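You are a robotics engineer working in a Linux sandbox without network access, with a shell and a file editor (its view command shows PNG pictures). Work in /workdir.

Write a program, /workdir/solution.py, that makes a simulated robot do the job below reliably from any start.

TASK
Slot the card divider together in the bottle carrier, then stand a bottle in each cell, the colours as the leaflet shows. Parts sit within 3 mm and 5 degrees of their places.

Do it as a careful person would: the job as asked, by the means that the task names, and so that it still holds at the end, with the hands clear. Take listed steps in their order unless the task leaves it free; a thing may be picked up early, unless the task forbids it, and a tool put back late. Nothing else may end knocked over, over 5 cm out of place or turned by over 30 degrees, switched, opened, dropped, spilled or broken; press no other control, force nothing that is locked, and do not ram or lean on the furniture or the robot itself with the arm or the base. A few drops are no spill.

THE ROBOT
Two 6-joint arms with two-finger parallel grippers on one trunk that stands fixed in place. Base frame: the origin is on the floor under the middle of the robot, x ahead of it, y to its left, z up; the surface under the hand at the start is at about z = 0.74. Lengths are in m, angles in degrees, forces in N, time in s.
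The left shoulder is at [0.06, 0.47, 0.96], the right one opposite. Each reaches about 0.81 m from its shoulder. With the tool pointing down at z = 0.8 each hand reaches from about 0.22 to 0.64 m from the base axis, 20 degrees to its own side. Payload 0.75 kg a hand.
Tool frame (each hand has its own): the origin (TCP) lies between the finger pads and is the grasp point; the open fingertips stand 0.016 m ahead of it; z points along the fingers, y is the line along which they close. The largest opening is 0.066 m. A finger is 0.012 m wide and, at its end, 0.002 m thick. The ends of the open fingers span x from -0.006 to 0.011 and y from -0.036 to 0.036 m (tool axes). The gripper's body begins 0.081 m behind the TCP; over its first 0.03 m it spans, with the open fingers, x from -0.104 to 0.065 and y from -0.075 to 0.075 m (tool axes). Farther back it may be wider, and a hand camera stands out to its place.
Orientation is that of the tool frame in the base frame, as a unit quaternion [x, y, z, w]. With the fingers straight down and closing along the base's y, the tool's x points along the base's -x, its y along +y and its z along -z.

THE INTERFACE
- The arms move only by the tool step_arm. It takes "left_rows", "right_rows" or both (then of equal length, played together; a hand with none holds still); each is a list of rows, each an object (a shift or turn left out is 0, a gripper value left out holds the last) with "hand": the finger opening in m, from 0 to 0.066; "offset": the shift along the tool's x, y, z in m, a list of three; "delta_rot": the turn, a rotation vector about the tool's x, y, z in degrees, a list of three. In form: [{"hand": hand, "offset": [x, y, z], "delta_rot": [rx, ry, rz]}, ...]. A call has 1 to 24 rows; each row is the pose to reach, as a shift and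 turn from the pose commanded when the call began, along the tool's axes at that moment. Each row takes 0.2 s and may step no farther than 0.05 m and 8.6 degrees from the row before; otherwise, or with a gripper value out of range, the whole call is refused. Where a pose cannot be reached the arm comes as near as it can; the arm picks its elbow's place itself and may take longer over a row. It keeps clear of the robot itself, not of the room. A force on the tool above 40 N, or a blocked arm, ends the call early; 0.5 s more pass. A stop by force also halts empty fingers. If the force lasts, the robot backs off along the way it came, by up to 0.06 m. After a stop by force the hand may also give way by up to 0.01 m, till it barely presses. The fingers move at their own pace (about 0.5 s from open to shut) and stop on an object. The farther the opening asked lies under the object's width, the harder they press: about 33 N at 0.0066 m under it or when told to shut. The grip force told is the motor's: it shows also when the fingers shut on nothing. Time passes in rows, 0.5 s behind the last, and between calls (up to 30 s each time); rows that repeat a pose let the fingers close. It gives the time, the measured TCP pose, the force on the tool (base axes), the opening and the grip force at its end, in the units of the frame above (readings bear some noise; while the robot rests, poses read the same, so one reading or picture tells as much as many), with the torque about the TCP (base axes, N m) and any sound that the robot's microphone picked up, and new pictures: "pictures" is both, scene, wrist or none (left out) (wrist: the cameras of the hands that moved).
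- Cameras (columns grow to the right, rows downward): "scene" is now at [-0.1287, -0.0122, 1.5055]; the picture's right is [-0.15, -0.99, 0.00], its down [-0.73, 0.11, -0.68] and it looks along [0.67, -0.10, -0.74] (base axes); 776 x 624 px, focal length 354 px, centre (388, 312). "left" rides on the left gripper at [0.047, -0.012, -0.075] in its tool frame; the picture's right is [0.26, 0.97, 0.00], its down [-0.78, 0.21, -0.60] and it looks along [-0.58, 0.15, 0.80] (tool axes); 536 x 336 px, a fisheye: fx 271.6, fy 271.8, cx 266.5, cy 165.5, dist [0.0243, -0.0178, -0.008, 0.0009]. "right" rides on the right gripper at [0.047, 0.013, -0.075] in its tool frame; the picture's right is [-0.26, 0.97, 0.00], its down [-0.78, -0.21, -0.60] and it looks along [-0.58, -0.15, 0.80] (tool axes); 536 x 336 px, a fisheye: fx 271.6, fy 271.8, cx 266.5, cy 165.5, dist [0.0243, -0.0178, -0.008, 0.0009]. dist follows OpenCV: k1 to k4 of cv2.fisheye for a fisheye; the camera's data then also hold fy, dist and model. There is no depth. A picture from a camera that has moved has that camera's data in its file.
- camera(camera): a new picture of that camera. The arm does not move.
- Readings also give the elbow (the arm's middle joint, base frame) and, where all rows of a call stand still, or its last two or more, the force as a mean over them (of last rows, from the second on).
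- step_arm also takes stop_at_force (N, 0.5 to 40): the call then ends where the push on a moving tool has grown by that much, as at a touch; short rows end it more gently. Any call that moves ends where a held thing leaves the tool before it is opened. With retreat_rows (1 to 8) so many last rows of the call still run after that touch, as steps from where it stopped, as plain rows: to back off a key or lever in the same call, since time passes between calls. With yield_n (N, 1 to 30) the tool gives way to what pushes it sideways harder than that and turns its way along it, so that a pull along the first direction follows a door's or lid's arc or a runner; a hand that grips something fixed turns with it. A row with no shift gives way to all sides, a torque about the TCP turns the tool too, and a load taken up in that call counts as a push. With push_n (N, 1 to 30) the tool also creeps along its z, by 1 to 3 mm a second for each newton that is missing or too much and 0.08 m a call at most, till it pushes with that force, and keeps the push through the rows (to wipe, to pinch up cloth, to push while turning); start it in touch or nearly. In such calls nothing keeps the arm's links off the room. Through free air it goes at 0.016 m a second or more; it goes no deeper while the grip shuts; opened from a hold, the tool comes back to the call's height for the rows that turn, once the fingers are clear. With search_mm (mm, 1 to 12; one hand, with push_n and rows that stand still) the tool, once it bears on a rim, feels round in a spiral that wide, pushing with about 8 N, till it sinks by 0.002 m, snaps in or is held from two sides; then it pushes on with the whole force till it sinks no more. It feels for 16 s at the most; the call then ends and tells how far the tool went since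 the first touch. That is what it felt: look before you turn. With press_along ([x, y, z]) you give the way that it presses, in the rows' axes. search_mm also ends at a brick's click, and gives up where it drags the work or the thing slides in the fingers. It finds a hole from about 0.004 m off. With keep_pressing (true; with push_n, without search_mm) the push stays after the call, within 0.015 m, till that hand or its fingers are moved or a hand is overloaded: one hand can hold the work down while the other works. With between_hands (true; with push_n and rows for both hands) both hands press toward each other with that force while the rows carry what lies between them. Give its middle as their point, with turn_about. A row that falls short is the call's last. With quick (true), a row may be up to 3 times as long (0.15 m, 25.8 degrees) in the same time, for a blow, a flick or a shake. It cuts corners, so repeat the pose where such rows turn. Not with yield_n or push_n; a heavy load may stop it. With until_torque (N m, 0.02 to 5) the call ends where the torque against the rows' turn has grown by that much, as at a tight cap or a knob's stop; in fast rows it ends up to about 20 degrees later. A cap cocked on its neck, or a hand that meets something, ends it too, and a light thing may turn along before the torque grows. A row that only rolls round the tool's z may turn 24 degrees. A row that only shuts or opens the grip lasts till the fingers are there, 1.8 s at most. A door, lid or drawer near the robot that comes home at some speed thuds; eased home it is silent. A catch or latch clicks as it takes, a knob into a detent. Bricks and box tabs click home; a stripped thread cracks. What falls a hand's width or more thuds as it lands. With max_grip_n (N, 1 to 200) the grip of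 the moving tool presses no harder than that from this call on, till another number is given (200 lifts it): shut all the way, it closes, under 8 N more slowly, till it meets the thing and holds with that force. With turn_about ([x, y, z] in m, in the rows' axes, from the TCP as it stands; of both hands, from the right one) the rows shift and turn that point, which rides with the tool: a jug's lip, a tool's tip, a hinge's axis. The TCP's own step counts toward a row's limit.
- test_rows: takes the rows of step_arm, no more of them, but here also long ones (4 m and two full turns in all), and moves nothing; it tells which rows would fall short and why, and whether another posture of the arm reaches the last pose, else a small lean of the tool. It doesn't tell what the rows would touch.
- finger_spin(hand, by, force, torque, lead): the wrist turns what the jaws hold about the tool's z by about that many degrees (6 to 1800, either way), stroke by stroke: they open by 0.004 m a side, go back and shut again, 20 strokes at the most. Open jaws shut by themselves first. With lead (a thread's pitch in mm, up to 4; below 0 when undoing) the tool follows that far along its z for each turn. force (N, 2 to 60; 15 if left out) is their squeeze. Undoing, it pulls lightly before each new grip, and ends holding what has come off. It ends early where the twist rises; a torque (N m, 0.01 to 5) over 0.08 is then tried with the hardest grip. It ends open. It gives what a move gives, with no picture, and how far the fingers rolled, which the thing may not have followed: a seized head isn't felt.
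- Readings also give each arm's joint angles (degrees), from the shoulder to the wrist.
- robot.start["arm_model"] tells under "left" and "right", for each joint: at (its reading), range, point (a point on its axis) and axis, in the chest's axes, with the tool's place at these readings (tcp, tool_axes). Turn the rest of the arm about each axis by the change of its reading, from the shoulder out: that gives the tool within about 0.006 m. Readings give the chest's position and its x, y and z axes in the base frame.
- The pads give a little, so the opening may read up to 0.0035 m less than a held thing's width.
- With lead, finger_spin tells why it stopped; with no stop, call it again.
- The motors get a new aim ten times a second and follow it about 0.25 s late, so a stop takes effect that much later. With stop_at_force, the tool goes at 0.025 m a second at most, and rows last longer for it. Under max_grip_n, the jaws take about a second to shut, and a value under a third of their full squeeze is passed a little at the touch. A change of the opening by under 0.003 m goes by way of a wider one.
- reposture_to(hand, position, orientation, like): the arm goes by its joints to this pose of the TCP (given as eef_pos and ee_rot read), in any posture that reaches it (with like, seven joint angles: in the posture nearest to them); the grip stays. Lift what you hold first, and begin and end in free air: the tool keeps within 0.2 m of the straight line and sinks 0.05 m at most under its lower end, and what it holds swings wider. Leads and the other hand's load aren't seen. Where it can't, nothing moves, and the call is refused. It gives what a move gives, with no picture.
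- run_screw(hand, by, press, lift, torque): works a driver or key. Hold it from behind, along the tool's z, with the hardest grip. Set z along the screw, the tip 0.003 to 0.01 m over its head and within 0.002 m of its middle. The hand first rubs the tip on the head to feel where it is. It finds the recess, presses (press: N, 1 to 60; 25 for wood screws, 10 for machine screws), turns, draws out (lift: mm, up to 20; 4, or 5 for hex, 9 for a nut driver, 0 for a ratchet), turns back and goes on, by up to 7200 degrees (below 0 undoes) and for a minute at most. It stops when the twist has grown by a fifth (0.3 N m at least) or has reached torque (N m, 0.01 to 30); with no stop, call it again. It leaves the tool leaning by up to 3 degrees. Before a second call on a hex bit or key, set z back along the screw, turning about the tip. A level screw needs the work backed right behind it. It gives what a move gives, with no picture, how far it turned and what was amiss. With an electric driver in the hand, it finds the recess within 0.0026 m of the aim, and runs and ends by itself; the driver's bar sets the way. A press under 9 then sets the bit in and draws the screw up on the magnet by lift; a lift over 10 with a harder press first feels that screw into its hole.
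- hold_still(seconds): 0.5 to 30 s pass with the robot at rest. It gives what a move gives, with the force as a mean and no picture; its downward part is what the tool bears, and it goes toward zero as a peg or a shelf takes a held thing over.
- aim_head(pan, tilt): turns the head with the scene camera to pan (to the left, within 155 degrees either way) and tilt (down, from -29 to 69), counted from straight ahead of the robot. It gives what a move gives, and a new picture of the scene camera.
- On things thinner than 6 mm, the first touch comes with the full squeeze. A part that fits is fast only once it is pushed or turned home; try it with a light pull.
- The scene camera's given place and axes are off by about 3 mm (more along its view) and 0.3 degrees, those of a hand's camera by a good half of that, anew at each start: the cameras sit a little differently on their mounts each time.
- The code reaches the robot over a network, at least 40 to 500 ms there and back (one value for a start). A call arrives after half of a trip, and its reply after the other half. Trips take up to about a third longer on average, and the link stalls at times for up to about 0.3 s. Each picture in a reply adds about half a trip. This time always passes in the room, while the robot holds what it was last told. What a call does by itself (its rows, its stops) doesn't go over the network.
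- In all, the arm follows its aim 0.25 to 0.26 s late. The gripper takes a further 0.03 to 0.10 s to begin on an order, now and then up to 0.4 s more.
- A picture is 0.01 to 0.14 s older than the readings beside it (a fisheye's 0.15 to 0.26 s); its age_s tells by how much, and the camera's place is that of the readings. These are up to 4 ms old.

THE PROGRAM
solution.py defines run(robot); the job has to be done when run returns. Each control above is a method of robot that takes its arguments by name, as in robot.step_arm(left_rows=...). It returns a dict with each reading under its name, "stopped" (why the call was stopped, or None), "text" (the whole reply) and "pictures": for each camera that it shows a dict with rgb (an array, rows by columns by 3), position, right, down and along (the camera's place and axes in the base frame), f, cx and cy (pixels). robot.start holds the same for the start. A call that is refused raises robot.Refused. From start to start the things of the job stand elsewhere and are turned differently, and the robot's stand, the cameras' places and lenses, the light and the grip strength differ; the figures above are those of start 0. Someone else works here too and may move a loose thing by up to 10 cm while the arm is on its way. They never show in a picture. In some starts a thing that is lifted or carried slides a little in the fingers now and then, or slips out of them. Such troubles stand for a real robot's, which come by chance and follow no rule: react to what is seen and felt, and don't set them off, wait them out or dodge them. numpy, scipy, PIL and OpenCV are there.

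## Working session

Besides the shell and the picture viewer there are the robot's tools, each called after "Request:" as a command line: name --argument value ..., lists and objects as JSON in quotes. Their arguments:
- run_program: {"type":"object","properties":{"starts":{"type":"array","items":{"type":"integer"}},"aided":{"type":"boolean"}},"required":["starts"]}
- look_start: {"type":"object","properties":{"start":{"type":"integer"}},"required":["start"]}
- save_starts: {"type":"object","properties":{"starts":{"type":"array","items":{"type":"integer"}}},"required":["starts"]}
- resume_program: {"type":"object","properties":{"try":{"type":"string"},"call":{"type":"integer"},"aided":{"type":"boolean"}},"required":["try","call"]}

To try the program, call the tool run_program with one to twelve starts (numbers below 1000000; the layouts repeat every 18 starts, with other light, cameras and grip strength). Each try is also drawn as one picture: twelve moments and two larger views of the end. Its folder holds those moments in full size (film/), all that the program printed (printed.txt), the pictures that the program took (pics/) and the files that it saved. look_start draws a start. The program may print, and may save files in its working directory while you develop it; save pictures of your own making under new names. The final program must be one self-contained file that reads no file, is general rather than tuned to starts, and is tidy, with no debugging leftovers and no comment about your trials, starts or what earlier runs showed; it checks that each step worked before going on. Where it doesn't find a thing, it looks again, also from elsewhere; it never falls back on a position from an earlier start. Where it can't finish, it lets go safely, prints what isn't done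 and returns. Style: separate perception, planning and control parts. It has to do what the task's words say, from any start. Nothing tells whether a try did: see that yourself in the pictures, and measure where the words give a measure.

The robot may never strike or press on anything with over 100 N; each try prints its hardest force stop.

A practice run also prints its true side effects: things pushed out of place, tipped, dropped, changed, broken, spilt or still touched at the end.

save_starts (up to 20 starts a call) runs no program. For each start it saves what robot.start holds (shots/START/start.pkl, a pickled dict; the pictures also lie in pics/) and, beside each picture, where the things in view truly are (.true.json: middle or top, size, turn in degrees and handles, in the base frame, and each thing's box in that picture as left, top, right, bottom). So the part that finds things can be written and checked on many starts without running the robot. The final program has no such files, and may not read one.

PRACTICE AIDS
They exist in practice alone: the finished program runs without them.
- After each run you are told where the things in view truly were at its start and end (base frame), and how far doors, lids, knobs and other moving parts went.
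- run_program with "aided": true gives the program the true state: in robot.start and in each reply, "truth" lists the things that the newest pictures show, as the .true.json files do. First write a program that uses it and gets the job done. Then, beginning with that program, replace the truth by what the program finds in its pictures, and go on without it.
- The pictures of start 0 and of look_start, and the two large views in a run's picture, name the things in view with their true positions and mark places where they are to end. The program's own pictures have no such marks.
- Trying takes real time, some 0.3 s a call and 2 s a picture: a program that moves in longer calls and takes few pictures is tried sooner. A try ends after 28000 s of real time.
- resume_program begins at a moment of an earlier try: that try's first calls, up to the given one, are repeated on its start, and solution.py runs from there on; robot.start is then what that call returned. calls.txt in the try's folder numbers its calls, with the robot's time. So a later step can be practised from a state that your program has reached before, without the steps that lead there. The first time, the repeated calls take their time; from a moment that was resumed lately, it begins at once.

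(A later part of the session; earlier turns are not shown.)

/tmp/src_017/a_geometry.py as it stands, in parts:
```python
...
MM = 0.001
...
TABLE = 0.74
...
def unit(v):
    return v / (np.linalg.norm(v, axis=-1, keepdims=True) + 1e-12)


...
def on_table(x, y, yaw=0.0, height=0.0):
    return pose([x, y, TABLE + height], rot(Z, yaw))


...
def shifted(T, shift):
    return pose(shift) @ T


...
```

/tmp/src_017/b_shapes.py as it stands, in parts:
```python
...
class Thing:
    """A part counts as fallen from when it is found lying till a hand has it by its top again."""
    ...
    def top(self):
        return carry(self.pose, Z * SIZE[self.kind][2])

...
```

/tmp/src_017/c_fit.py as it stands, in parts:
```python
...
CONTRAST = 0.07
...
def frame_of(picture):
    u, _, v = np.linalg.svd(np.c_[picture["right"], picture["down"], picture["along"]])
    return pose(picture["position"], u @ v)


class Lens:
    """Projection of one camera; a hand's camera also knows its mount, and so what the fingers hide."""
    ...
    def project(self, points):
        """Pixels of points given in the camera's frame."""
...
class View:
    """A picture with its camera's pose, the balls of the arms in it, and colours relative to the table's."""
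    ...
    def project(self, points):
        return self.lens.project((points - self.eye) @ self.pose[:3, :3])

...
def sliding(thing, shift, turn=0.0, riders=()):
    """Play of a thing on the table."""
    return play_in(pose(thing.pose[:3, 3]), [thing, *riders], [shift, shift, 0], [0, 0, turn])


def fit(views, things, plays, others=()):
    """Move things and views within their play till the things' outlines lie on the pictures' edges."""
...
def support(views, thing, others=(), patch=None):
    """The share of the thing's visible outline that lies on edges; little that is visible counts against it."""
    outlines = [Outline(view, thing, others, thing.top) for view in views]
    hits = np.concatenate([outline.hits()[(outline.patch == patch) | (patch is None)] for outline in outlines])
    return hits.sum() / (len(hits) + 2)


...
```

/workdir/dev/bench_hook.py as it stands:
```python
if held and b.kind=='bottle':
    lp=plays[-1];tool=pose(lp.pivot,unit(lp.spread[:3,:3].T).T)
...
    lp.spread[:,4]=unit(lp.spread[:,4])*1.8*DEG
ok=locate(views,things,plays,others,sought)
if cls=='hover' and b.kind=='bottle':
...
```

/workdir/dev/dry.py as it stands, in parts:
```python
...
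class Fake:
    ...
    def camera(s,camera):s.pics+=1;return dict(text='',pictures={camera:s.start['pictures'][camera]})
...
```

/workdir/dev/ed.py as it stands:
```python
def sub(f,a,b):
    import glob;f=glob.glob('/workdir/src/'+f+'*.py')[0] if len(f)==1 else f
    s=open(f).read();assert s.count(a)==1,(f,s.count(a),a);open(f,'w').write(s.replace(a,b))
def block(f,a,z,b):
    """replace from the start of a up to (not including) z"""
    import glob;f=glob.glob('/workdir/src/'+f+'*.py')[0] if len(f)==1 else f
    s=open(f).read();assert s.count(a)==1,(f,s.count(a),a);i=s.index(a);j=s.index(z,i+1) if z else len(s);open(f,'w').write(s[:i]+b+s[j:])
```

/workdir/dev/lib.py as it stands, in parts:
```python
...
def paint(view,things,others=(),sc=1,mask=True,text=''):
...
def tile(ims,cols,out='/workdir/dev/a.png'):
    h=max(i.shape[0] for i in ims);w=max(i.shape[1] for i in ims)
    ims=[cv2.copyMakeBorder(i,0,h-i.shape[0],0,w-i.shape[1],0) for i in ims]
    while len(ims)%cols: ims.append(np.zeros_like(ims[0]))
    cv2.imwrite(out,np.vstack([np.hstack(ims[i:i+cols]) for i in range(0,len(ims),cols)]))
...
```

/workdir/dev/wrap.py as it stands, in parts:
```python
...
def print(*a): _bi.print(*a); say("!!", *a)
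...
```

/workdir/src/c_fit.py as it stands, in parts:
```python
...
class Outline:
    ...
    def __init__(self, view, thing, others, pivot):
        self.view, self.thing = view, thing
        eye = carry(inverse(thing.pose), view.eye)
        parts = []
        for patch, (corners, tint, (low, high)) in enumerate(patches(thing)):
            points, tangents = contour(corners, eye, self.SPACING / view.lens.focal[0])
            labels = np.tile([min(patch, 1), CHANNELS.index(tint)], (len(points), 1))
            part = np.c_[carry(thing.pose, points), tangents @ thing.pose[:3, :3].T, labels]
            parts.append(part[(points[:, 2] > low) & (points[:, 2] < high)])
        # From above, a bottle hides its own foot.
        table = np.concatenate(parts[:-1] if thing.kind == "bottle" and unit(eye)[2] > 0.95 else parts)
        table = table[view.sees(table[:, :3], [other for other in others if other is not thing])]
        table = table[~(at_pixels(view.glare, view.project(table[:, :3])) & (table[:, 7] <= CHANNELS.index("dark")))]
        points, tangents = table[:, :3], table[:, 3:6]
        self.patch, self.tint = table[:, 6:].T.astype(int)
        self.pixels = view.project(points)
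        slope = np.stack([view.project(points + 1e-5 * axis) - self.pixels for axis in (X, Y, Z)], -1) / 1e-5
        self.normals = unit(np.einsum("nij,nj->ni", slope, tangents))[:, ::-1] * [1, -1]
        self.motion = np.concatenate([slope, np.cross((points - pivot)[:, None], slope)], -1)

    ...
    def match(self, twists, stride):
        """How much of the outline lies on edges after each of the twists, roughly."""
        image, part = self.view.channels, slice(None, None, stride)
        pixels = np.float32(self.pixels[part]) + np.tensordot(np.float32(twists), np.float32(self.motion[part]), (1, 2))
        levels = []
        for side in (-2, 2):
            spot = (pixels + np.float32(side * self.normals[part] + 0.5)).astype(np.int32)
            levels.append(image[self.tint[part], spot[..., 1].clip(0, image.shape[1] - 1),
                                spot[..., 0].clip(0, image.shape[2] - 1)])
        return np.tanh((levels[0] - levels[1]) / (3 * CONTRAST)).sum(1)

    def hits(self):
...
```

View /workdir/dev/t101.png

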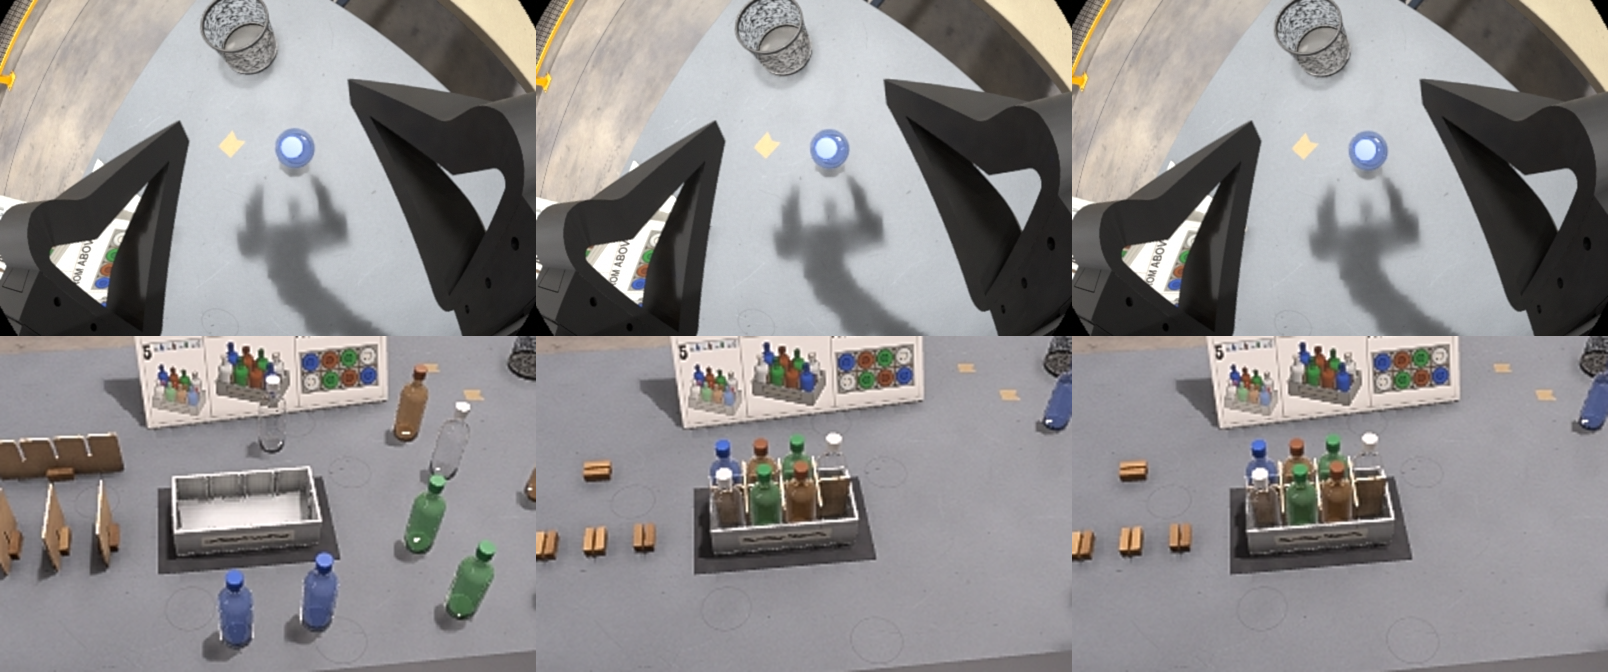

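```bash
cd /workdir/dev && cat bench.py; cat replay.py | head -50; export OMP_NUM_THREADS=1; cat > g1.py <<'EOF'
from lib import *
ims=[]
for f,px in (('563_right',(291,148)),('595_right',(290,149)),('627_right',(292,150)),('631_right',None)):
    P='/workdir/runs/017_start101/pics/'+f;j=json.load(open(P+'.json'));j['rgb']=cv2.imread(P+'.png')[...,::-1]
    if px is None: ims.append(cv2.resize(j['rgb'][...,::-1],(400,250)));continue
    L=Lens(j);T=frame_of(j);v=View(j['rgb'],L,T,[],None)
    d=(np.array(px)-L.centre)/L.focal;ray=T[:3,:3]@np.r_[d,1];top=T[:3,3]+ray*(TABLE+.138-T[2,3])/ray[2]
    b=Thing('bottle',on_table(*top[:2]),'blue');print(f,'at truth',support([v],b,[],0),support([v],b,[],1),unit(v.eye-top)[2])
    for off in ((0,0),(3,2),(-4,3)):
        c=replace(b,pose=shifted(b.pose,np.r_[off,0]*MM));fit([v],[c],[sliding(c,5*MM)]);print('  ',(c.top-top)/MM,support([v],c,[],0),support([v],c,[],1))
    ims.append(cv2.getRectSubPix(paint(v,[c],[],5,False),(400,400),tuple(map(float,5*v.project(top)))))
tile(ims,4)
EOF
python g1.py
```

```text
"""bench.py [swivel deg] [kinds]: refit stored looks with current source; errors against truth by class"""
from lib import *
from multiprocessing import Pool
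import collections,os
cv2.setNumThreads(1)
SW=float(sys.argv[1]) if len(sys.argv)>1 else 0;SEL=sys.argv[2].split(',') if len(sys.argv)>2 else None
RUNS=[r.split('/')[-2] for r in sorted(glob.glob('/workdir/runs/%s/looks.pkl'%os.environ.get('R','010*')))]
def one(a):
    run,e=a;views,things,plays,others,sought=revive(e['args']);b=things[0];car=[t for t in others if t.kind=='carrier'][0]
    held=b in plays[0].members;z=b.pose[2,3]-TABLE;cls=('hover' if z>.04 and car in things else 'incell' if car in things else 'carried') if held else 'seat' if car in things else 'take'
    if SW and cls not in('hover','carried'):return
    exec(open('/workdir/dev/bench_hook.py').read(),globals(),locals_:=dict(locals()));ok=locals_['ok']
    tr=lambda t:min([x for x in e['truth'] if KIND.get(x['name'])==t.kind] or [None],key=lambda x:x and np.linalg.norm(carry(t.pose,Z*SIZE[t.kind][2]/2)-x['centre']))
    x,c=tr(b),tr(car)
    if not x or not c:return
    err=(carry(b.pose,Z*SIZE[b.kind][2]/2)-x['centre']-np.r_[car.pose[:2,3]-c['centre'][:2],0])/MM
    return (cls,b.colour or b.kind),(np.hypot(*err[:2]),abs(err[2]),abs(lean(b.pose)/DEG-x['tilt']),ok,support(views,b,others,0),support(views,b,others,1)),f"{run}:{e['n']}"
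if __name__=='__main__':
    J=[(r,e) for r in RUNS for e in looks(r) if e['what']=='look' and (t:=e['args'][1][0])['kind'] in('bottle','long','short') and (not SEL or t['kind'] in SEL or t['colour'] in SEL)]
    D=collections.defaultdict(list)
    with Pool(2) as p:
        for r in p.imap(one,J,8):
            if r:D[r[0]].append(r[1:])
    for k in sorted(D):
        v=np.array([x[0] for x in D[k]]);bad=[x[1][4:].replace('start','')+'(%.0f,%.0f,%.0f)'%x[0][:3] for x in D[k] if x[0][0]>2.6 or x[0][1]>4 or x[0][2]>2.5 or not x[0][3]]
        print('%-7s %-5s n%3d xy %.2f/%.1f z %.1f/%.1f tilt %.1f/%.1f fail %d sup %.2f %.2f'%(*k,len(v),np.sqrt((v[:,0]**2).mean()),v[:,0].max(),v[:,1].mean(),v[:,1].max(),v[:,2].mean(),v[:,2].max(),(v[:,3]==0).sum(),*v[:,4:].mean(0)),len(bad),*bad[:int(os.environ.get("NB",3))])
"""replay.py RUN...: replays a run with its own solution.py and stores every locate()/take_stock() input in RUN/looks.pkl"""
import sys,pickle,cv2,types,numpy as np,os
class Stop(BaseException):pass
class Replay:
    class Refused(Exception):pass
    def __init__(s,run): s.run=run;s.start,s.log=pickle.load(open(run+'/log.pkl','rb'));s.i=0;s.n=0;s.names=sorted((f for f in os.listdir(run+'/pics') if f.endswith('png') and not f.startswith('000')),key=lambda f:int(f.split('_')[0]))
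    def __getattr__(s,name):
        def call(**k):
            if s.i>=len(s.log) or s.log[s.i][0]!=name: print('diverged',s.i,name);raise Stop
            o=s.log[s.i][2];s.i+=1
            if isinstance(o,str):raise s.Refused(o)
            s.n+=1;o=dict(o,pictures={c:dict(p) for c,p in o['pictures'].items()})
            for c,p in o['pictures'].items():
                f=f'/workdir/{s.run}/pics/'+s.names.pop(0);assert c in f;p['rgb']=cv2.imread(f)[...,::-1].copy();s.last=f
            return o
        return call
for run in sys.argv[1:]:
    m=types.ModuleType('sol');sys.modules['sol']=m;exec(compile(open(run+'/solution.py').read(),'sol','exec'),m.__dict__);R=Replay(run);out=[]
    vi=m.View.__init__
    def init(s,*a,vi=vi,**k):vi(s,*a,**k);s.file=R.last
    m.View.__init__=init
    def dump(x,ids):
        if isinstance(x,(list,tuple)):return [dump(y,ids) for y in x]
        if isinstance(x,m.Play):return dict(T='play',members=dump(x.members,ids),spread=x.spread.copy(),pivot=x.pivot.copy())
        if id(x) not in ids:
            ids[id(x)]=dict(T='thing',kind=x.kind,pose=x.pose.copy(),colour=x.colour) if isinstance(x,m.Thing) else dict(T='view',file=x.file,pose=x.pose.copy(),balls=x.balls,opening=x.opening,lens={k:v for k,v in vars(x.lens).items() if k!='masks'})
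        return ids[id(x)]
    loc=m.locate
    def locate(*a,loc=loc,**k):
        e=dict(n=R.n,what='look',args=dump(a[:5],{}),truth=list(m._D.fresh),carrier=dump(m._D.job.table.carrier,{}));e['ok']=loc(*a,**k);e['after']=dump(a[:5],{});out.append(e);return e['ok']
    m.locate=locate
    fp=m.Table.take_stock
    def take_stock(t,views,*a,fp=fp):
        out.append(dict(n=R.n,what='parts',args=dump([views,t.things(*t.loose),m._D.job.scene],{}),truth=[t for e in R.log[max(R.i-90,0):R.i] if isinstance(e[2],dict) for t in e[2].get('truth') or []]));return fp(t,views,*a)
    m.Table.take_stock=take_stock
    def plan_step(chains,t,*a,ps=m.plan_step):
        out.append(dict(n=R.n,what='plan',errors=[c.errors.copy() for c in chains],spots=a[0],table=dump([[t.carrier,t.mat or t.carrier,t.leaflet],t.stands,t.loose,[[p.part] if p.part else [] for p in t.places]],{}),colours=[p.colour for p in t.places]));return ps(chains,t,*a)
    m.plan_step=plan_step
    so=sys.stdout;sys.stdout=open(os.devnull,'w')
    try:m.run(R,'/tmp/replay.txt',None);sys.stdout=so
    except Stop:sys.stdout=so;print(run,'diverged at',R.n,'of',len(R.log))
    pickle.dump(out,open(run+'/looks.pkl','wb'));print(run,len(out),[e['n'] for e in out if not e.get('ok',1)])
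563_right at truth 0.26227477 0.6875 0.9988105251084726
   [2.22 3.45 0.  ] 0.414023 0.15625
   [-0.61 -1.02  0.  ] 0.11236123 0.8787879
   [-0.68 -1.05  0.  ] 0.11133682 0.8787879
595_right at truth 0.16641445 0.84375 0.998636249299362
   [-0.11 -0.81  0.  ] 0.0038012518 0.875
   [ 0.42 -0.18  0.  ] 0.15789473 0.84375
   [-0.16 -0.83  0.  ] 0.0069671054 0.875
627_right at truth 0.15789473 0.65625 0.9989830356157247
   [-1.6  -0.86  0.  ] 0.11872268 0.875
   [-1.53 -0.83  0.  ] 0.12509768 0.875
   [-1.65 -0.84  0.  ] 0.120011546 0.875
```

View /workdir/dev/a.png

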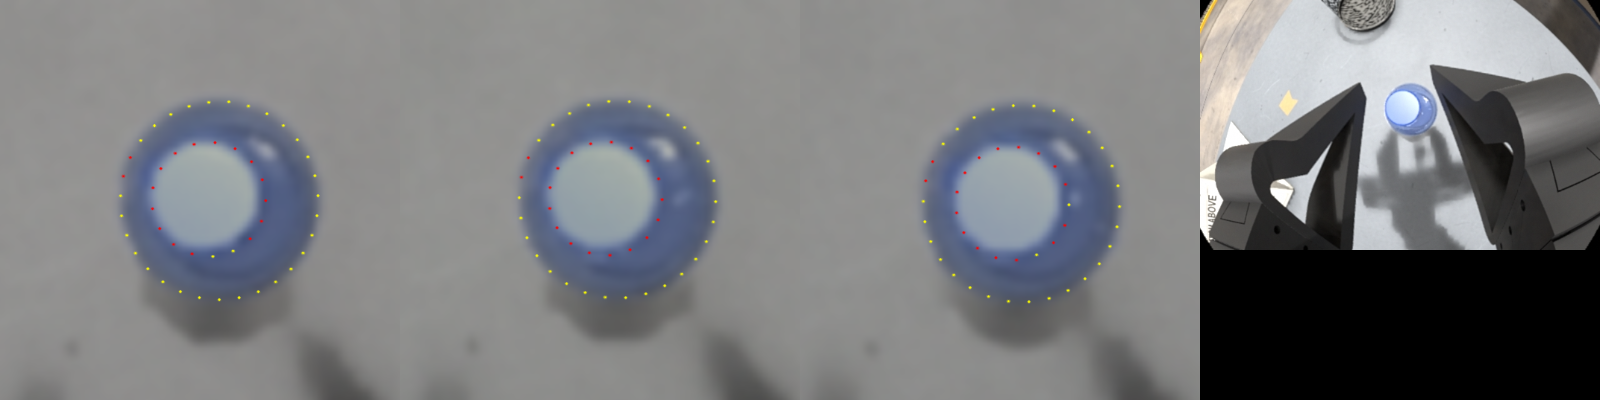

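```bash
cd /workdir/dev && export OMP_NUM_THREADS=1; cat bench_hook.py; R='01[01]*' timeout 280 python bench.py 0 green,amber,blue > /tmp/b_old.txt; python - <<'EOF'
from ed import *
sub('c','''        # From above, a bottle hides its own foot.
        table = np.concatenate(parts[:-1] if thing.kind == "bottle" and unit(eye)[2] > 0.95 else parts)
''','''        # From above, a bottle hides its own foot, and glare may make its cap paler than its glass.
        from_above = thing.kind == "bottle" and unit(eye)[2] > 0.95
        table = np.concatenate(parts[:-1] if from_above else parts)
''')
sub('c','''        self.pixels = view.project(points)
''','''        self.either_way = (self.patch == 0) & from_above & (thing.colour != "clear")
        self.pixels = view.project(points)
''')
sub('c','''        return np.tanh((levels[0] - levels[1]) / (3 * CONTRAST)).sum(1)
''','''        contrast = np.tanh((levels[0] - levels[1]) / (3 * CONTRAST))
        return np.where(self.either_way[part], np.abs(contrast), contrast).sum(1)
''')
EOF
python g1.py; R='01[01]*' timeout 280 python bench.py 0 green,amber,blue > /tmp/b_new.txt; cat /tmp/b_old.txt; diff /tmp/b_old.txt /tmp/b_new.txt | grep '^>'
```

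```text
if held and b.kind=='bottle':
    lp=plays[-1];tool=pose(lp.pivot,unit(lp.spread[:3,:3].T).T)
    if SW: b.pose=twisted(b.pose,np.r_[0,0,0,np.cos(e['n']),np.sin(e['n']),0]*SW*DEG,lp.pivot)
    lp.spread[:,4]=unit(lp.spread[:,4])*1.8*DEG
ok=locate(views,things,plays,others,sought)
if cls=='hover' and b.kind=='bottle':
    oo=list(others);oo.remove(b);len(views)>1 and find_swing(views,b,oo)
563_right at truth 0.26227477 0.6875 0.9988105251084726
   [-0.65 -1.08  0.  ] 0.11110086 0.8787879
   [-0.62 -1.06  0.  ] 0.1116158 0.8787879
   [-0.68 -1.05  0.  ] 0.11133284 0.8787879
595_right at truth 0.16641445 0.84375 0.998636249299362
   [-0.13 -0.85  0.  ] 0.0039553265 0.875
   [-0.1  -0.83  0.  ] 0.0036936936 0.875
   [-0.17 -0.82  0.  ] 0.0071115023 0.875
627_right at truth 0.15789473 0.65625 0.9989830356157247
   [-1.6  -0.86  0.  ] 0.118701234 0.875
   [-1.53 -0.83  0.  ] 0.12504388 0.875
   [-1.65 -0.84  0.  ] 0.11975954 0.875
carried amber n  5 xy 1.08/1.4 z 0.6/0.9 tilt 0.5/0.8 fail 0 sup 0.68 0.88 0
carried blue  n 12 xy 2.16/5.2 z 1.4/2.7 tilt 0.8/4.5 fail 0 sup 0.81 0.68 2 10:538(5,2,4) 6:321(4,2,1)
carried green n  3 xy 0.94/1.1 z 1.2/2.1 tilt 0.6/0.6 fail 0 sup 0.69 0.87 0
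hover   amber n 58 xy 0.99/2.7 z 0.7/1.8 tilt 0.5/1.3 fail 0 sup 0.75 0.78 1 21:209(3,0,0)
hover   blue  n 55 xy 1.13/2.4 z 1.0/2.1 tilt 0.5/2.1 fail 0 sup 0.79 0.77 0
hover   green n 54 xy 0.85/1.7 z 1.0/2.0 tilt 0.5/1.4 fail 0 sup 0.67 0.79 0
incell  amber n 33 xy 0.90/1.7 z 0.5/1.5 tilt 0.6/2.5 fail 0 sup 0.83 0.63 1 7:348(1,0,3)
incell  blue  n 29 xy 0.96/1.7 z 0.7/2.2 tilt 0.5/1.0 fail 0 sup 0.83 0.82 0
incell  green n 32 xy 0.78/1.3 z 0.8/2.1 tilt 0.5/1.0 fail 0 sup 0.73 0.83 0
seat    amber n 31 xy 0.71/1.1 z 0.0/0.0 tilt 0.0/0.0 fail 0 sup 0.91 0.71 0
seat    blue  n 29 xy 0.75/1.3 z 0.0/0.0 tilt 0.0/0.0 fail 0 sup 0.88 0.94 0
seat    green n 33 xy 0.58/1.1 z 0.0/0.0 tilt 0.0/0.0 fail 0 sup 0.80 0.94 0
take    amber n 79 xy 1.43/3.5 z 0.0/0.0 tilt 0.0/0.0 fail 0 sup 0.90 0.92 4 10:457(4,0,0) 15:258(3,0,0) 17:226(3,0,0)
take    blue  n 91 xy 1.22/4.0 z 0.0/0.0 tilt 0.0/0.0 fail 0 sup 0.81 0.88 2 16:473(3,0,0) 17:376(4,0,0)
take    green n 67 xy 1.54/4.7 z 0.0/0.0 tilt 0.0/0.0 fail 0 sup 0.68 0.92 4 15:292(5,0,0) 15:295(4,0,0) 15:407(3,0,0)
> carried blue  n 12 xy 2.17/5.2 z 1.4/2.7 tilt 0.8/4.5 fail 0 sup 0.81 0.68 2 10:538(5,2,4) 6:321(4,2,1)
> carried green n  3 xy 0.95/1.1 z 1.3/2.1 tilt 0.6/0.6 fail 0 sup 0.68 0.87 0
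> hover   amber n 58 xy 0.99/2.7 z 0.7/1.8 tilt 0.5/2.3 fail 0 sup 0.75 0.78 1 21:209(3,0,0)
> hover   green n 54 xy 0.85/1.7 z 1.0/2.4 tilt 0.4/1.4 fail 0 sup 0.67 0.79 0
> incell  amber n 33 xy 0.90/1.7 z 0.5/1.5 tilt 0.5/2.5 fail 0 sup 0.83 0.63 0
> incell  green n 32 xy 0.79/1.3 z 0.8/2.1 tilt 0.5/1.0 fail 0 sup 0.73 0.83 0
> take    blue  n 91 xy 1.22/3.9 z 0.0/0.0 tilt 0.0/0.0 fail 0 sup 0.81 0.88 2 16:473(3,0,0) 17:376(4,0,0)
```

```bash
cd /workdir && for s in 106 109; do n=$(grep -m1 reposture runs/017_start$s/calls.txt | cut -d' ' -f1); sed -n "$((n-24)),$((n+28))p" runs/017_start$s/calls.txt | awk '{printf "%s:%s:%s ",$1,$2,substr($4,1,4)}'; echo; done; grep -B16 -A8 "RETRIES" runs/018_start109/trace.txt | cut -c1-330
```

```text
[146 328s]   look True short strip [0.96, 0.74] err[ 1.   0.2 -0.3] lean 0.9/1 | carrier [0.96, 0.88] true[0.465, 0.0]-90 off[-2.1  5.6  0.5] | mat [0.97, 0.95]  moved [-0.   0.2  0.5 -0.   0.  -0. ] [-0.5 -0.1 -0.2 -0.   0.   0. ] [-0.  0.  0.  0.  0. -0.] [ 0.8  0.3  1.5 -0.1 -0.2  0.2]
[146 328s]       miss [ 0.5  1.2 25.7] [-0.1  1.2 26.6]
[147 331s]     mv l 3 [433.3 -44.6 904.6] e [-0.7  0.4  1.3 -0.2 -0.  -0.1] F [-0.2, -0.6, 1.4] q [-64.  57.  34.  34.  75. 111.]
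[150 332s]   look True short strip [0.94, 0.67] err[ 0.4  0.1 -0.6] lean 0.2/0 | carrier [0.96, 0.88] true[0.465, 0.0]-90 off[-2.3  5.6  0.5] | mat [0.97, 0.95]  moved [-0.  -0.   0.3 -0.   0.  -0. ] [-0.4  0.1 -0.1 -0.   0.   0. ] [-0.3  0.1  0.   0.   0.   0. ] [-0.2 -0.1 -0.3 -0.   0.1  0. ]
[150 332s]       miss [-0.  -0.8 -0.1] [ 0.1 -0.8 -0.2]
[151 336s]     mv l 4 [433.2 -44.5 890.2] e [ 0.3  0.4  1.1  0.1 -0.  -0.1] F [1.5, -1.9, 1.3] q [-64.  58.  35.  34.  74. 110.]
[151 336s]       miss [-0.5  0.3  1.1] [-0.3  0.3  1.1]
[152 337s]     mv l 4 [439.2 -44.4 880.9] e [-0.4  0.5 -0.5  0.3 -0.1 -0. ] F [-4.2, 5.5, 0.1] q [-62.  65.  21.  27.  82. 117.]
[152 337s]       miss [-0.8 -0.3 -0.5] [-0.9 -0.3 -0.4]
[155 339s]   look True short strip [0.92, 0.58] err[ 0.1  0.6 -0.9] lean 6.8/6 | carrier [0.93, 0.9] true[0.465, 0.0]-90 off[-2.1  5.6  0.5] | mat [0.96, 0.95]  moved [-0.2  0.2  0.2  0.   0.   0. ] [-0.2  0.2 -0.  -0.  -0.  -0. ] [ 0.2 -0.1  0.   0.   0.  -0. ] [-0.4  0.2  0.6  0.   0.8  0. ]
[156 342s]     mv l 4 [442.6 -44.5 869.6] e [-0.6 -1.1  2.6  0.1 -0.1  0.1] F [-3.0, 4.4, 2.2] q [-62.  66.  21.  28.  80. 116.]
[156 342s]       miss [ 1.  -0.5  2.5] [ 0.9 -0.5  2.7]
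[157 344s]     mv l 4 [435.6 -44.5 860.9] e [-0.9 -1.6  3.9 -0.4  0.2 -0.1] F [2.9, -6.4, 1.4] q [-64.  59.  38.  35.  70. 107.]
[157 344s]       miss [ 2.1 -1.1  4. ] [ 2.3 -1.1  3.6]
[158 346s]     mv l 6 [436.  -43.7 860.9] e [-2.2 -1.2  2.3 -0.1 -0.1 -0.2] F [3.9, -7.1, -0.7] q [-64.  59.  39.  36.  69. 107.]
[158 346s]       miss [ 0.5 -1.8  2.3] [ 0.8 -1.8  2.4]
[158 346s] RETRIES short 1 48
[159 349s]     mv l 11 [433.1 -44.5 818.4] e [0.7 0.6 1.1 0.  0.  0.2] F [1.0, -1.4, 1.8] q [-64.  62.  42.  37.  65. 103.]
[159 349s]       miss [-0.6  0.7  1.1] [-1.   0.7  1.1]
[162 350s]   look True short strip [0.89, 0.68] err[-0.3  0.4 -0.5] lean 0.1/1 | carrier [0.98, 0.93] true[0.466, 0.0]-90 off[-2.7  5.5  0.5] | mat [0.9, 0.95]  moved [ 0.  -0.2  0.2 -0.  -0.  -0. ] [-0. -0. -0. -0.  0.  0.] [ 0.4 -0.   0.   0.   0.   0.1] [-1.3 -0.2  0.2 -0.1  0.1 -0.2]
[162 350s]       miss [-0.5 -1.5  2.1] [-0.4 -1.5  2. ]
[163 353s]     grip l 0.016 0.0159 e [-0.8 -0.5 -0.8  0.   0.1 -0.2] F [0.0, 0.6, -0.1]
[164 356s]     mv l 7 [433.2 -44.7 913. ] e [-1.   0.8 -1.8  0.3  0.3 -0.3] F [0.5, -1.0, -2.0] q [-64.  57.  33.  34.  77. 112.]
[165 357s]     grip l 0.066 0.066 e [ 0.4 -0.1  0.7 -0.1 -0.2  0. ] F [2.5, -4.3, -0.2]
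[168 359s]   look True short strip [0.89, 0.77] err[-0.1  0.5 -0.6] lean 0.2/0 | carrier [0.99, 0.85] true[0.466, 0.0]-90 off[-2.9  5.5  0.5] | mat [0.98, 0.95]  moved [ 0.2 -0.2 -0.   0.1  0.  -0. ] [-0.1  0.2  0.1 -0.  -0.   0. ] [-0.2 -0.   0.   0.   0.  -0. ] [-0.3  0.5 -0.1  0.  -0.2 -0. ]sed: invalid option -- '2'
Usage: sed [OPTION]... {script-only-if-no-other-script} [input-file]...

  -n, --quiet, --silent
                 suppress automatic printing of pattern space
      --debug
                 annotate program execution
  -e script, --expression=script
                 add the script to the commands to be executed
  -f script-file, --file=script-file
                 add the contents of script-file to the commands to be executed
  --follow-symlinks
                 follow symlinks when processing in place
  -i[SUFFIX], --in-place[=SUFFIX]
                 edit files in place (makes backup if SUFFIX supplied)
  -l N, --line-length=N
                 specify the desired line-wrap length for the 'l' command
  --posix
                 disable all GNU extensions.
  -E, -r, --regexp-extended
                 use extended regular expressions in the script
                 (for portability use POSIX -E).
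  -s, --separate
                 consider files as separate rather than as a single,
                 continuous long stream.
      --sandbox
                 operate in sandbox mode (disable e/r/w commands).
  -u, --unbuffered
                 load minimal amounts of data from the input files and flush
                 the output buffers more often
  -z, --null-data
                 separate lines by NUL characters
      --help     display this help and exit
      --version  output version information and exit

If no -e, --expression, -f, or --file option is given, then the first
non-option argument is taken as the sed script to interpret.  All
remaining arguments are names of input files; if no input files are
specified, then the standard input is read.

GNU sed home page: <https://www.gnu.org/software/sed/>.
General help using GNU software: <https://www.gnu.org/gethelp/>.
sed: invalid option -- '2'
Usage: sed [OPTION]... {script-only-if-no-other-script} [input-file]...

  -n, --quiet, --silent
                 suppress automatic printing of pattern space
      --debug
                 annotate program execution
  -e script, --expression=script
                 add the script to the commands to be executed
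  -f script-file, --file=script-file
                 add the contents of script-file to the commands to be executed
  --follow-symlinks
                 follow symlinks when processing in place
  -i[SUFFIX], --in-place[=SUFFIX]
                 edit files in place (makes backup if SUFFIX supplied)
  -l N, --line-length=N
                 specify the desired line-wrap length for the 'l' command
  --posix
                 disable all GNU extensions.
  -E, -r, --regexp-extended
                 use extended regular expressions in the script
                 (for portability use POSIX -E).
  -s, --separate
                 consider files as separate rather than as a single,
                 continuous long stream.
      --sandbox
                 operate in sandbox mode (disable e/r/w commands).
  -u, --unbuffered
                 load minimal amounts of data from the input files and flush
                 the output buffers more often
  -z, --null-data
                 separate lines by NUL characters
      --help     display this help and exit
      --version  output version information and exit

If no -e, --expression, -f, or --file option is given, then the first
non-option argument is taken as the sed script to interpret.  All
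remaining arguments are names of input files; if no input files are
specified, then the standard input is read.

GNU sed home page: <https://www.gnu.org/software/sed/>.
General help using GNU software: <https://www.gnu.org/gethelp/>.
```

```bash
cd /workdir && for s in 106 109; do n=$(grep reposture runs/017_start$s/calls.txt | sed -n 3p | cut -d' ' -f1); sed -n "$((n-18)),$((n+28))p" runs/017_start$s/calls.txt | awk '{printf "%s:%s:%s ",$1,$2,substr($4,1,4)}'; echo; done
cat > solution.py <<'EOF'
def run(robot):
    s = robot.start
    print({k: s.get(k) for k in ("left_eef_pos", "left_wrist_force", "left_joint angles", "left_gripper_width", "right_eef_pos", "right_gripper_width")})
    for c in ("left", "right"):
        r = robot.camera(camera=c)
        print([(t["name"][:5], t["centre"], t["tilt"], t["yaw"], t["foot_top_z"]) for t in r["truth"] if "mini" not in t["name"]])
EOF
```

```text
139:283.1:came 140:283.5:came 141:285.3:step 142:286.6:hold 143:286.8:came 144:287.3:came 145:289.4:step 146:291.0:step 147:292.3:hold 148:292.5:came 149:292.9:came 150:295.1:step 151:296.7:step 152:299.7:step 153:304.1:step 154:308.6:step 155:313.0:step 156:315.8:step 157:316.8:repo 158:318.5:step 159:319.5:repo 160:321.4:step 161:323.1:step 162:324.9:step 163:326.1:hold 164:326.5:came 165:326.9:came 166:329.6:step 167:331.2:step 168:332.4:hold 169:332.8:came 170:333.2:came 171:335.4:step 172:337.1:step 173:340.1:step 174:341.4:hold 175:341.7:came 176:342.4:came 177:344.4:step 178:346.6:step 179:348.0:step 180:349.3:hold 181:349.6:came 182:350.1:came 183:356.8:step 184:358.5:step 185:359.8:hold 
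143:316.9:step 144:318.2:hold 145:318.6:came 146:319.2:came 147:321.5:step 148:322.9:hold 149:323.2:came 150:323.9:came 151:326.3:step 152:328.0:step 153:329.4:hold 154:329.7:came 155:330.4:came 156:332.6:step 157:334.5:step 158:336.4:step 159:338.3:step 160:340.7:step 161:341.8:repo 162:343.1:step 163:344.2:repo 164:346.2:step 165:347.9:step 166:349.8:step 167:351.2:hold 168:351.6:came 169:352.3:came 170:354.1:step 171:355.5:hold 172:355.9:came 173:356.5:came 174:359.0:step 175:360.8:step 176:362.2:hold 177:362.6:came 178:363.2:came 179:365.6:step 180:367.4:step 181:370.6:step 182:371.9:hold 183:372.3:came 184:372.9:came 185:375.0:step 186:377.3:step 187:378.9:step 188:380.3:hold 189:380.7:came 
```

Request:
resume_program --try "017_start106" --call 156 --aided true

```text
start 106: the program ran to its end; ended at 317 s after 2 calls; force stops 0; side effects: cross strip is still touched; picture: runs/019_start106/film.png
truly, at the start (base frame, m): long divider strip middle [0.59, 0.28, 0.781], turned -90.0 degrees; short divider strip middle [0.45, 0.2, 0.781], turned 0.0 degrees; short divider strip middle [0.45, 0.27, 0.781], turned 0.0 degrees; short divider strip middle [0.45, 0.34, 0.781], turned 0.0 degrees; miniature bottle middle [0.577, 0.08, 0.809], turned 77.0 degrees; miniature bottle middle [0.545, -0.503, 0.809], turned -25.0 degrees; miniature bottle middle [0.452, -0.551, 0.809], turned -74.0 degrees; miniature bottle middle [0.642, -0.195, 0.809], turned 69.0 degrees; miniature bottle middle [0.56, -0.253, 0.809], turned -34.0 degrees; miniature bottle middle [0.383, -0.254, 0.809], turned 126.0 degrees; miniature bottle middle [0.237, -0.274, 0.809], turned -14.0 degrees; miniature bottle middle [0.624, -0.065, 0.809], turned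 20.0 degrees; bottle carrier middle [0.465, 0.0, 0.769], turned -90.0 degrees
truly, at the end (base frame, m): long divider strip middle [0.465, -0.001, 0.787], turned -90.0 degrees; short divider strip middle [0.465, -0.002, 0.787], turned 0.0 degrees; short divider strip middle [0.466, -0.052, 0.936], turned 0.0 degrees; short divider strip middle [0.45, 0.34, 0.781], turned 0.0 degrees; miniature bottle middle [0.577, 0.08, 0.809], turned 77.0 degrees; miniature bottle middle [0.545, -0.503, 0.809], turned -25.0 degrees; miniature bottle middle [0.452, -0.551, 0.809], turned -74.0 degrees; miniature bottle middle [0.642, -0.195, 0.809], turned 69.0 degrees; miniature bottle middle [0.56, -0.253, 0.809], turned -34.0 degrees; miniature bottle middle [0.383, -0.254, 0.809], turned 126.0 degrees; miniature bottle middle [0.237, -0.274, 0.809], turned -14.0 degrees; miniature bottle middle [0.624, -0.065, 0.809], turned 20.0 degrees; bottle carrier middle [0.465, -0.002, 0.769], turned -90.0 degrees; leaflet middle [0.795, 0.005, 0.873], turned -93.0 degrees
{'left_eef_pos': [0.437, -0.0505, 0.9709], 'left_wrist_force': [0.9, -1.8, -1.3], 'left_joint angles': [66.1, 51.1, 0.0, 38.0, -44.4, 73.9, -106.4], 'left_gripper_width': 0.0018, 'right_eef_pos': [0.5229, -0.1942, 0.8845], 'right_gripper_width': 0.0661}
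[('long ', [0.465, -0.001, 0.787], 0, -90.0, [0.746, 0.828]), ('short', [0.465, -0.002, 0.787], 0, 0.0, [0.746, 0.828]), ('short', [0.466, -0.052, 0.936], 1, 0.0, [0.894, 0.977]), ('short', [0.45, 0.34, 0.781], 0, 0.0, [0.74, 0.822]), ('bottl', [0.465, -0.002, 0.769], 0, -90.0, [0.742, 0.797]), ('leafl', [0.795, 0.005, 0.873], 0, -93.0, [0.74, 1.005])]
[('long ', [0.465, -0.001, 0.787], 0, -90.0, [0.746, 0.828]), ('short', [0.465, -0.002, 0.787], 0, 0.0, [0.746, 0.828]), ('short', [0.466, -0.052, 0.936], 1, 0.0, [0.894, 0.977]), ('short', [0.45, 0.34, 0.781], 0, 0.0, [0.74, 0.822]), ('bottl', [0.465, -0.002, 0.769], 0, -90.0, [0.742, 0.797]), ('leafl', [0.795, 0.005, 0.873], 0, -93.0, [0.74, 1.005])]
```

Request:
resume_program --try "017_start109" --call 158 --aided true

```text
start 109: the program ran to its end; ended at 338 s after 2 calls; force stops 0; side effects: cross strip is still touched; picture: runs/020_start109/film.png
truly, at the start (base frame, m): long divider strip middle [0.59, 0.28, 0.781], turned -90.0 degrees; short divider strip middle [0.45, 0.2, 0.781], turned 0.0 degrees; short divider strip middle [0.45, 0.27, 0.781], turned 0.0 degrees; short divider strip middle [0.45, 0.34, 0.781], turned 0.0 degrees; miniature bottle middle [0.588, -0.142, 0.809], turned -107.0 degrees; miniature bottle middle [0.33, -0.125, 0.809], turned -29.0 degrees; miniature bottle middle [0.419, -0.222, 0.809], turned 77.0 degrees; miniature bottle middle [0.596, -0.074, 0.809], turned -4.0 degrees; miniature bottle middle [0.384, -0.506, 0.809], turned -108.0 degrees; miniature bottle middle [0.4, -0.383, 0.809], turned 31.0 degrees; miniature bottle middle [0.54, -0.284, 0.809], turned 173.0 degrees; miniature bottle middle [0.498, -0.191, 0.809], turned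 0.0 degrees; bottle carrier middle [0.465, 0.0, 0.769], turned -90.0 degrees
truly, at the end (base frame, m): long divider strip middle [0.465, 0.001, 0.787], turned -91.0 degrees; short divider strip middle [0.464, 0.001, 0.787], turned -1.0 degrees; short divider strip middle [0.468, -0.052, 0.843], turned 0.0 degrees; short divider strip middle [0.45, 0.34, 0.781], turned 0.0 degrees; miniature bottle middle [0.588, -0.142, 0.809], turned -107.0 degrees; miniature bottle middle [0.33, -0.125, 0.809], turned -29.0 degrees; miniature bottle middle [0.419, -0.222, 0.809], turned 77.0 degrees; miniature bottle middle [0.596, -0.074, 0.809], turned -4.0 degrees; miniature bottle middle [0.384, -0.506, 0.809], turned -108.0 degrees; miniature bottle middle [0.4, -0.383, 0.809], turned 31.0 degrees; miniature bottle middle [0.54, -0.284, 0.809], turned 173.0 degrees; miniature bottle middle [0.498, -0.191, 0.809], turned 0.0 degrees; bottle carrier middle [0.464, 0.001, 0.77], turned -91.0 degrees; leaflet middle [0.77, 0.066, 0.873], turned -82.0 degrees
{'left_eef_pos': [0.4428, -0.05, 0.8776], 'left_wrist_force': [-3.2, 1.9, 3.2], 'left_joint angles': [61.5, 64.1, 0.0, 23.3, -26.7, 79.6, -116.3], 'left_gripper_width': 0.0017, 'right_eef_pos': [0.3664, -0.2364, 0.9198], 'right_gripper_width': 0.0661}
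[('long ', [0.465, 0.001, 0.787], 2, -91.0, [0.746, 0.828]), ('short', [0.464, 0.001, 0.787], 0, -1.0, [0.746, 0.829]), ('short', [0.468, -0.051, 0.843], 6, 0.0, [0.798, 0.889]), ('short', [0.45, 0.34, 0.781], 0, 0.0, [0.74, 0.822]), ('bottl', [0.464, 0.001, 0.77], 0, -91.0, [0.742, 0.798]), ('leafl', [0.77, 0.066, 0.873], 0, -82.0, [0.74, 1.005])]
[('long ', [0.465, 0.001, 0.787], 2, -91.0, [0.746, 0.828]), ('short', [0.464, 0.001, 0.787], 0, -1.0, [0.746, 0.828]), ('short', [0.468, -0.052, 0.843], 6, 0.0, [0.798, 0.889]), ('short', [0.45, 0.34, 0.781], 0, 0.0, [0.74, 0.822]), ('bottl', [0.464, 0.001, 0.77], 0, -91.0, [0.742, 0.798]), ('leafl', [0.77, 0.066, 0.873], 0, -82.0, [0.74, 1.005])]
```

```bash
cd /workdir && cat dev/build.sh && dev/build.sh final && wc solution.py && awk 'length>120' solution.py | wc -l && diff solution.py /tmp/final_017.py; ls runs | tail -30
```

```text
#!/bin/bash
# build.sh [extra dev files]: development build; build.sh final: the plain program
cd /workdir
if [ "$1" = final ]; then cat src/*.py > solution.py; else cat src/*.py dev/wrap.py "$@" > solution.py; fi
python3 -c "import ast;ast.parse(open('solution.py').read())" && wc -l solution.py
2213 solution.py
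  2213  13119 109350 solution.py
0
510,512c510,511
<         # From above, a bottle hides its own foot, and glare may make its cap paler than its glass.
<         from_above = thing.kind == "bottle" and unit(eye)[2] > 0.95
<         table = np.concatenate(parts[:-1] if from_above else parts)
---
>         # From above, a bottle hides its own foot.
>         table = np.concatenate(parts[:-1] if thing.kind == "bottle" and unit(eye)[2] > 0.95 else parts)
517d515
<         self.either_way = (self.patch == 0) & from_above & (thing.colour != "clear")
545,546c543
<         contrast = np.tanh((levels[0] - levels[1]) / (3 * CONTRAST))
<         return np.where(self.either_way[part], np.abs(contrast), contrast).sum(1)
---
>         return np.tanh((levels[0] - levels[1]) / (3 * CONTRAST)).sum(1)
016_start62
016_start63
016_start64
016_start65
016_start66
016_start67
017_start100
017_start101
017_start102
017_start103
017_start104
017_start105
017_start106
017_start107
017_start108
017_start109
018_start101
018_start103
018_start106
018_start109
018_start110
018_start111
018_start112
018_start113
018_start114
018_start115
018_start116
018_start117
019_start106
020_start109
```

```bash
cd /workdir && cat src/f_arm.py
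```

```text
# ======================================================================================================================
# Control: moving an arm
# ======================================================================================================================

RUN_UP = 9 * MM
# The share of a miss that the next try allows for; the rest is scatter.
LEARNING = 0.35


class Trouble(Exception):
    """A step did not work."""


class NotSeen(Trouble):
    """A picture does not show a thing where it was thought to be."""


class Arm:
    """Drives one arm along joint paths, leading each joint by its sag and by the friction in its way of travel."""

    SAG = np.array([0, 0.165, 0.18, 0.55, 0.55, 0]) * DEG
    FRICTION = np.array([0.27, 0.18, 0.40, 0.14, 0.11, 0.28]) * DEG
    FRICTION_PER_LOAD = np.array([0, 0.077, 0, 0.15, 0, 0]) * DEG
    REVERSAL = np.array([0.05, 0.1, 0.12, 0.15, 0.15, 0.2]) * DEG
    LEAST_ELBOW = 17 * DEG

    def __init__(self, robot, side):
        self.robot, self.side = robot, side
        self.chain = Chain(side, robot.start)
        self.load = self.in_hand = None
        self.note(robot.start)
        self.calibration = Calibration(self.chain, self.q, robot.start["pictures"][side])
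        self.command = self.resting_command()

    def note(self, reply):
        self.q = self.chain.joints_from(reply)
        self.opening = reply[self.side + "_gripper_width"]
        if self.load:
            self.load.pose = self.pose @ self.in_hand

    @property
    def pose(self):
        return self.chain.true_pose(self.q)

    def tool_balls(self):
        balls = hand_balls(self.opening)
        return np.r_[balls, load_balls(self.load.kind, self.in_hand)] if self.load else balls

    def balls(self):
        return arm_balls(self.chain, self.q, hand_balls(self.opening))

    def trail(self, q, way):
        """How far the joints come to rest from their command after travelling this way."""
        torque = self.chain.gravity(q, BOTTLE_WEIGHT if self.load and self.load.kind == "bottle" else 0.0)
        return self.SAG * torque - way * (self.FRICTION + self.FRICTION_PER_LOAD * np.abs(torque))

    def resting_command(self):
        return self.q - self.trail(self.q, 0.0)

    def anchor(self):
        """In free air: command an absolute pose, so that later steps, which are relative, start from a known one."""
        self.command = self.resting_command()
        T = self.chain.read_pose(self.command)
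        like = np.insert(self.command * self.chain.signs / DEG, 2, 0.0)
        self.note(self.robot.reposture_to(hand=self.side, position=T[:3, 3].tolist(), like=like.tolist(),
                                          orientation=Rotation.from_matrix(T[:3, :3]).as_quat().tolist()))

    def send(self, commands, opening=None, **options):
        """Play joint commands as rows, as many calls as that takes."""
        commands = self.chain.divide([self.command, *commands], 0.045, 8 * DEG)
        for first in range(0, len(commands), 24):
            part = commands[first:first + 24]
            steps = inverse(self.chain.read_pose(self.command)) @ self.chain.read_pose(part)
            rows = [{"offset": T[:3, 3].round(6).tolist(),
                     "delta_rot": Rotation.from_matrix(T[:3, :3]).as_rotvec(degrees=True).round(4).tolist()}
                    for T in steps]
            if opening is not None:
                rows = [dict(row, hand=opening) for row in rows]
            reply = self.robot.step_arm(**{self.side + "_rows": rows}, **options)
            self.note(reply)
            self.command = part[-1]
            if reply["stopped"] or "out of reach" in reply["text"]:
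                self.command = self.resting_command()
                raise Trouble(f"the {self.side} arm stopped: {reply['stopped'] or 'out of reach'}")

    def follow(self, path, opening=None):
        """Move through the joint readings of the path, one row each."""
        if np.isnan(path).any():
            raise Trouble(f"the {self.side} arm does not reach")
        commands, way = [], np.zeros(6)
        for before, q in zip([self.q, *path], path):
            way = np.clip(way + (q - before) / self.REVERSAL, -1, 1)
            commands.append(q - self.trail(q, way))
        low = np.where(np.arange(6) == 2, self.LEAST_ELBOW, self.chain.low + 0.5 * DEG)
        self.send(np.clip(commands, low, self.chain.high - 0.5 * DEG), opening)

    def glide(self, *goals, step=0.012):
        """Move the tool in straight lines through true poses."""
        poses = [self.pose]
        for goal in goals:
            twist = twist_between(poses[-1], goal, goal[:3, 3])
            rows = int(max(np.linalg.norm(twist[:3]) / step, np.linalg.norm(twist[3:]) / (2 * DEG))) + 1
            poses.extend(line(poses[-1], goal, rows))
        self.follow(self.chain.solve(np.array(poses[1:])))

    def settle(self, goal, point, tolerance, tries=4):
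        """Come down to a pose, anew from just above till a point of the tool's frame is where it should be.
        Shorter corrections would get lost in the joints' friction."""
        aim = goal
        for _ in range(tries):
            run_up = [shifted(aim, RUN_UP * Z)] if self.pose[2, 3] < aim[2, 3] + RUN_UP else []
            self.glide(*run_up, aim, step=7 * MM)
            miss = carry(self.pose, point) - carry(goal, point)
            if np.linalg.norm(miss * [1, 1, 0.5]) < tolerance:
                break
            aim = shifted(aim, -LEARNING * miss.clip(-3 * MM, 3 * MM))

    def move_over(self, T, first, last, opening=None):
        """Move up or down between two heights above a pose, gently at both ends."""
        share = (1 - np.cos(np.linspace(0, np.pi, int(abs(last - first) / 0.018) + 3)[1:])) / 2
        self.follow(self.chain.solve(raised(self.chain, T, first + share * (last - first))[0]), opening)

    def rise(self, height):
        self.move_over(self.pose, 0.0, height)

    def grip(self, opening):
        self.send([self.resting_command()], opening)

    def feels(self, thing):
        """Whether the shut fingers stand as far apart as the thing keeps them."""
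        low, high = (0.011, 0.024) if thing.kind == "bottle" else (0.001, 0.008)
        return low < self.opening < high or (thing.fallen and 0.034 < self.opening < 0.05)

    def let_go(self, opening):
        self.load = None
        self.grip(opening)

    def load_play(self):
        """How the load may sit otherwise than thought: it can slide and swivel between the pads."""
        turn = [2, 3, 1] if self.load.fallen else [0.7, 1.8, 0.7] if self.load.kind == "bottle" else [0.5, 3, 0.5]
        return play_in(self.pose, [self.load], np.array([3, 1.2, 3]) * MM, np.array(turn) * DEG)
```

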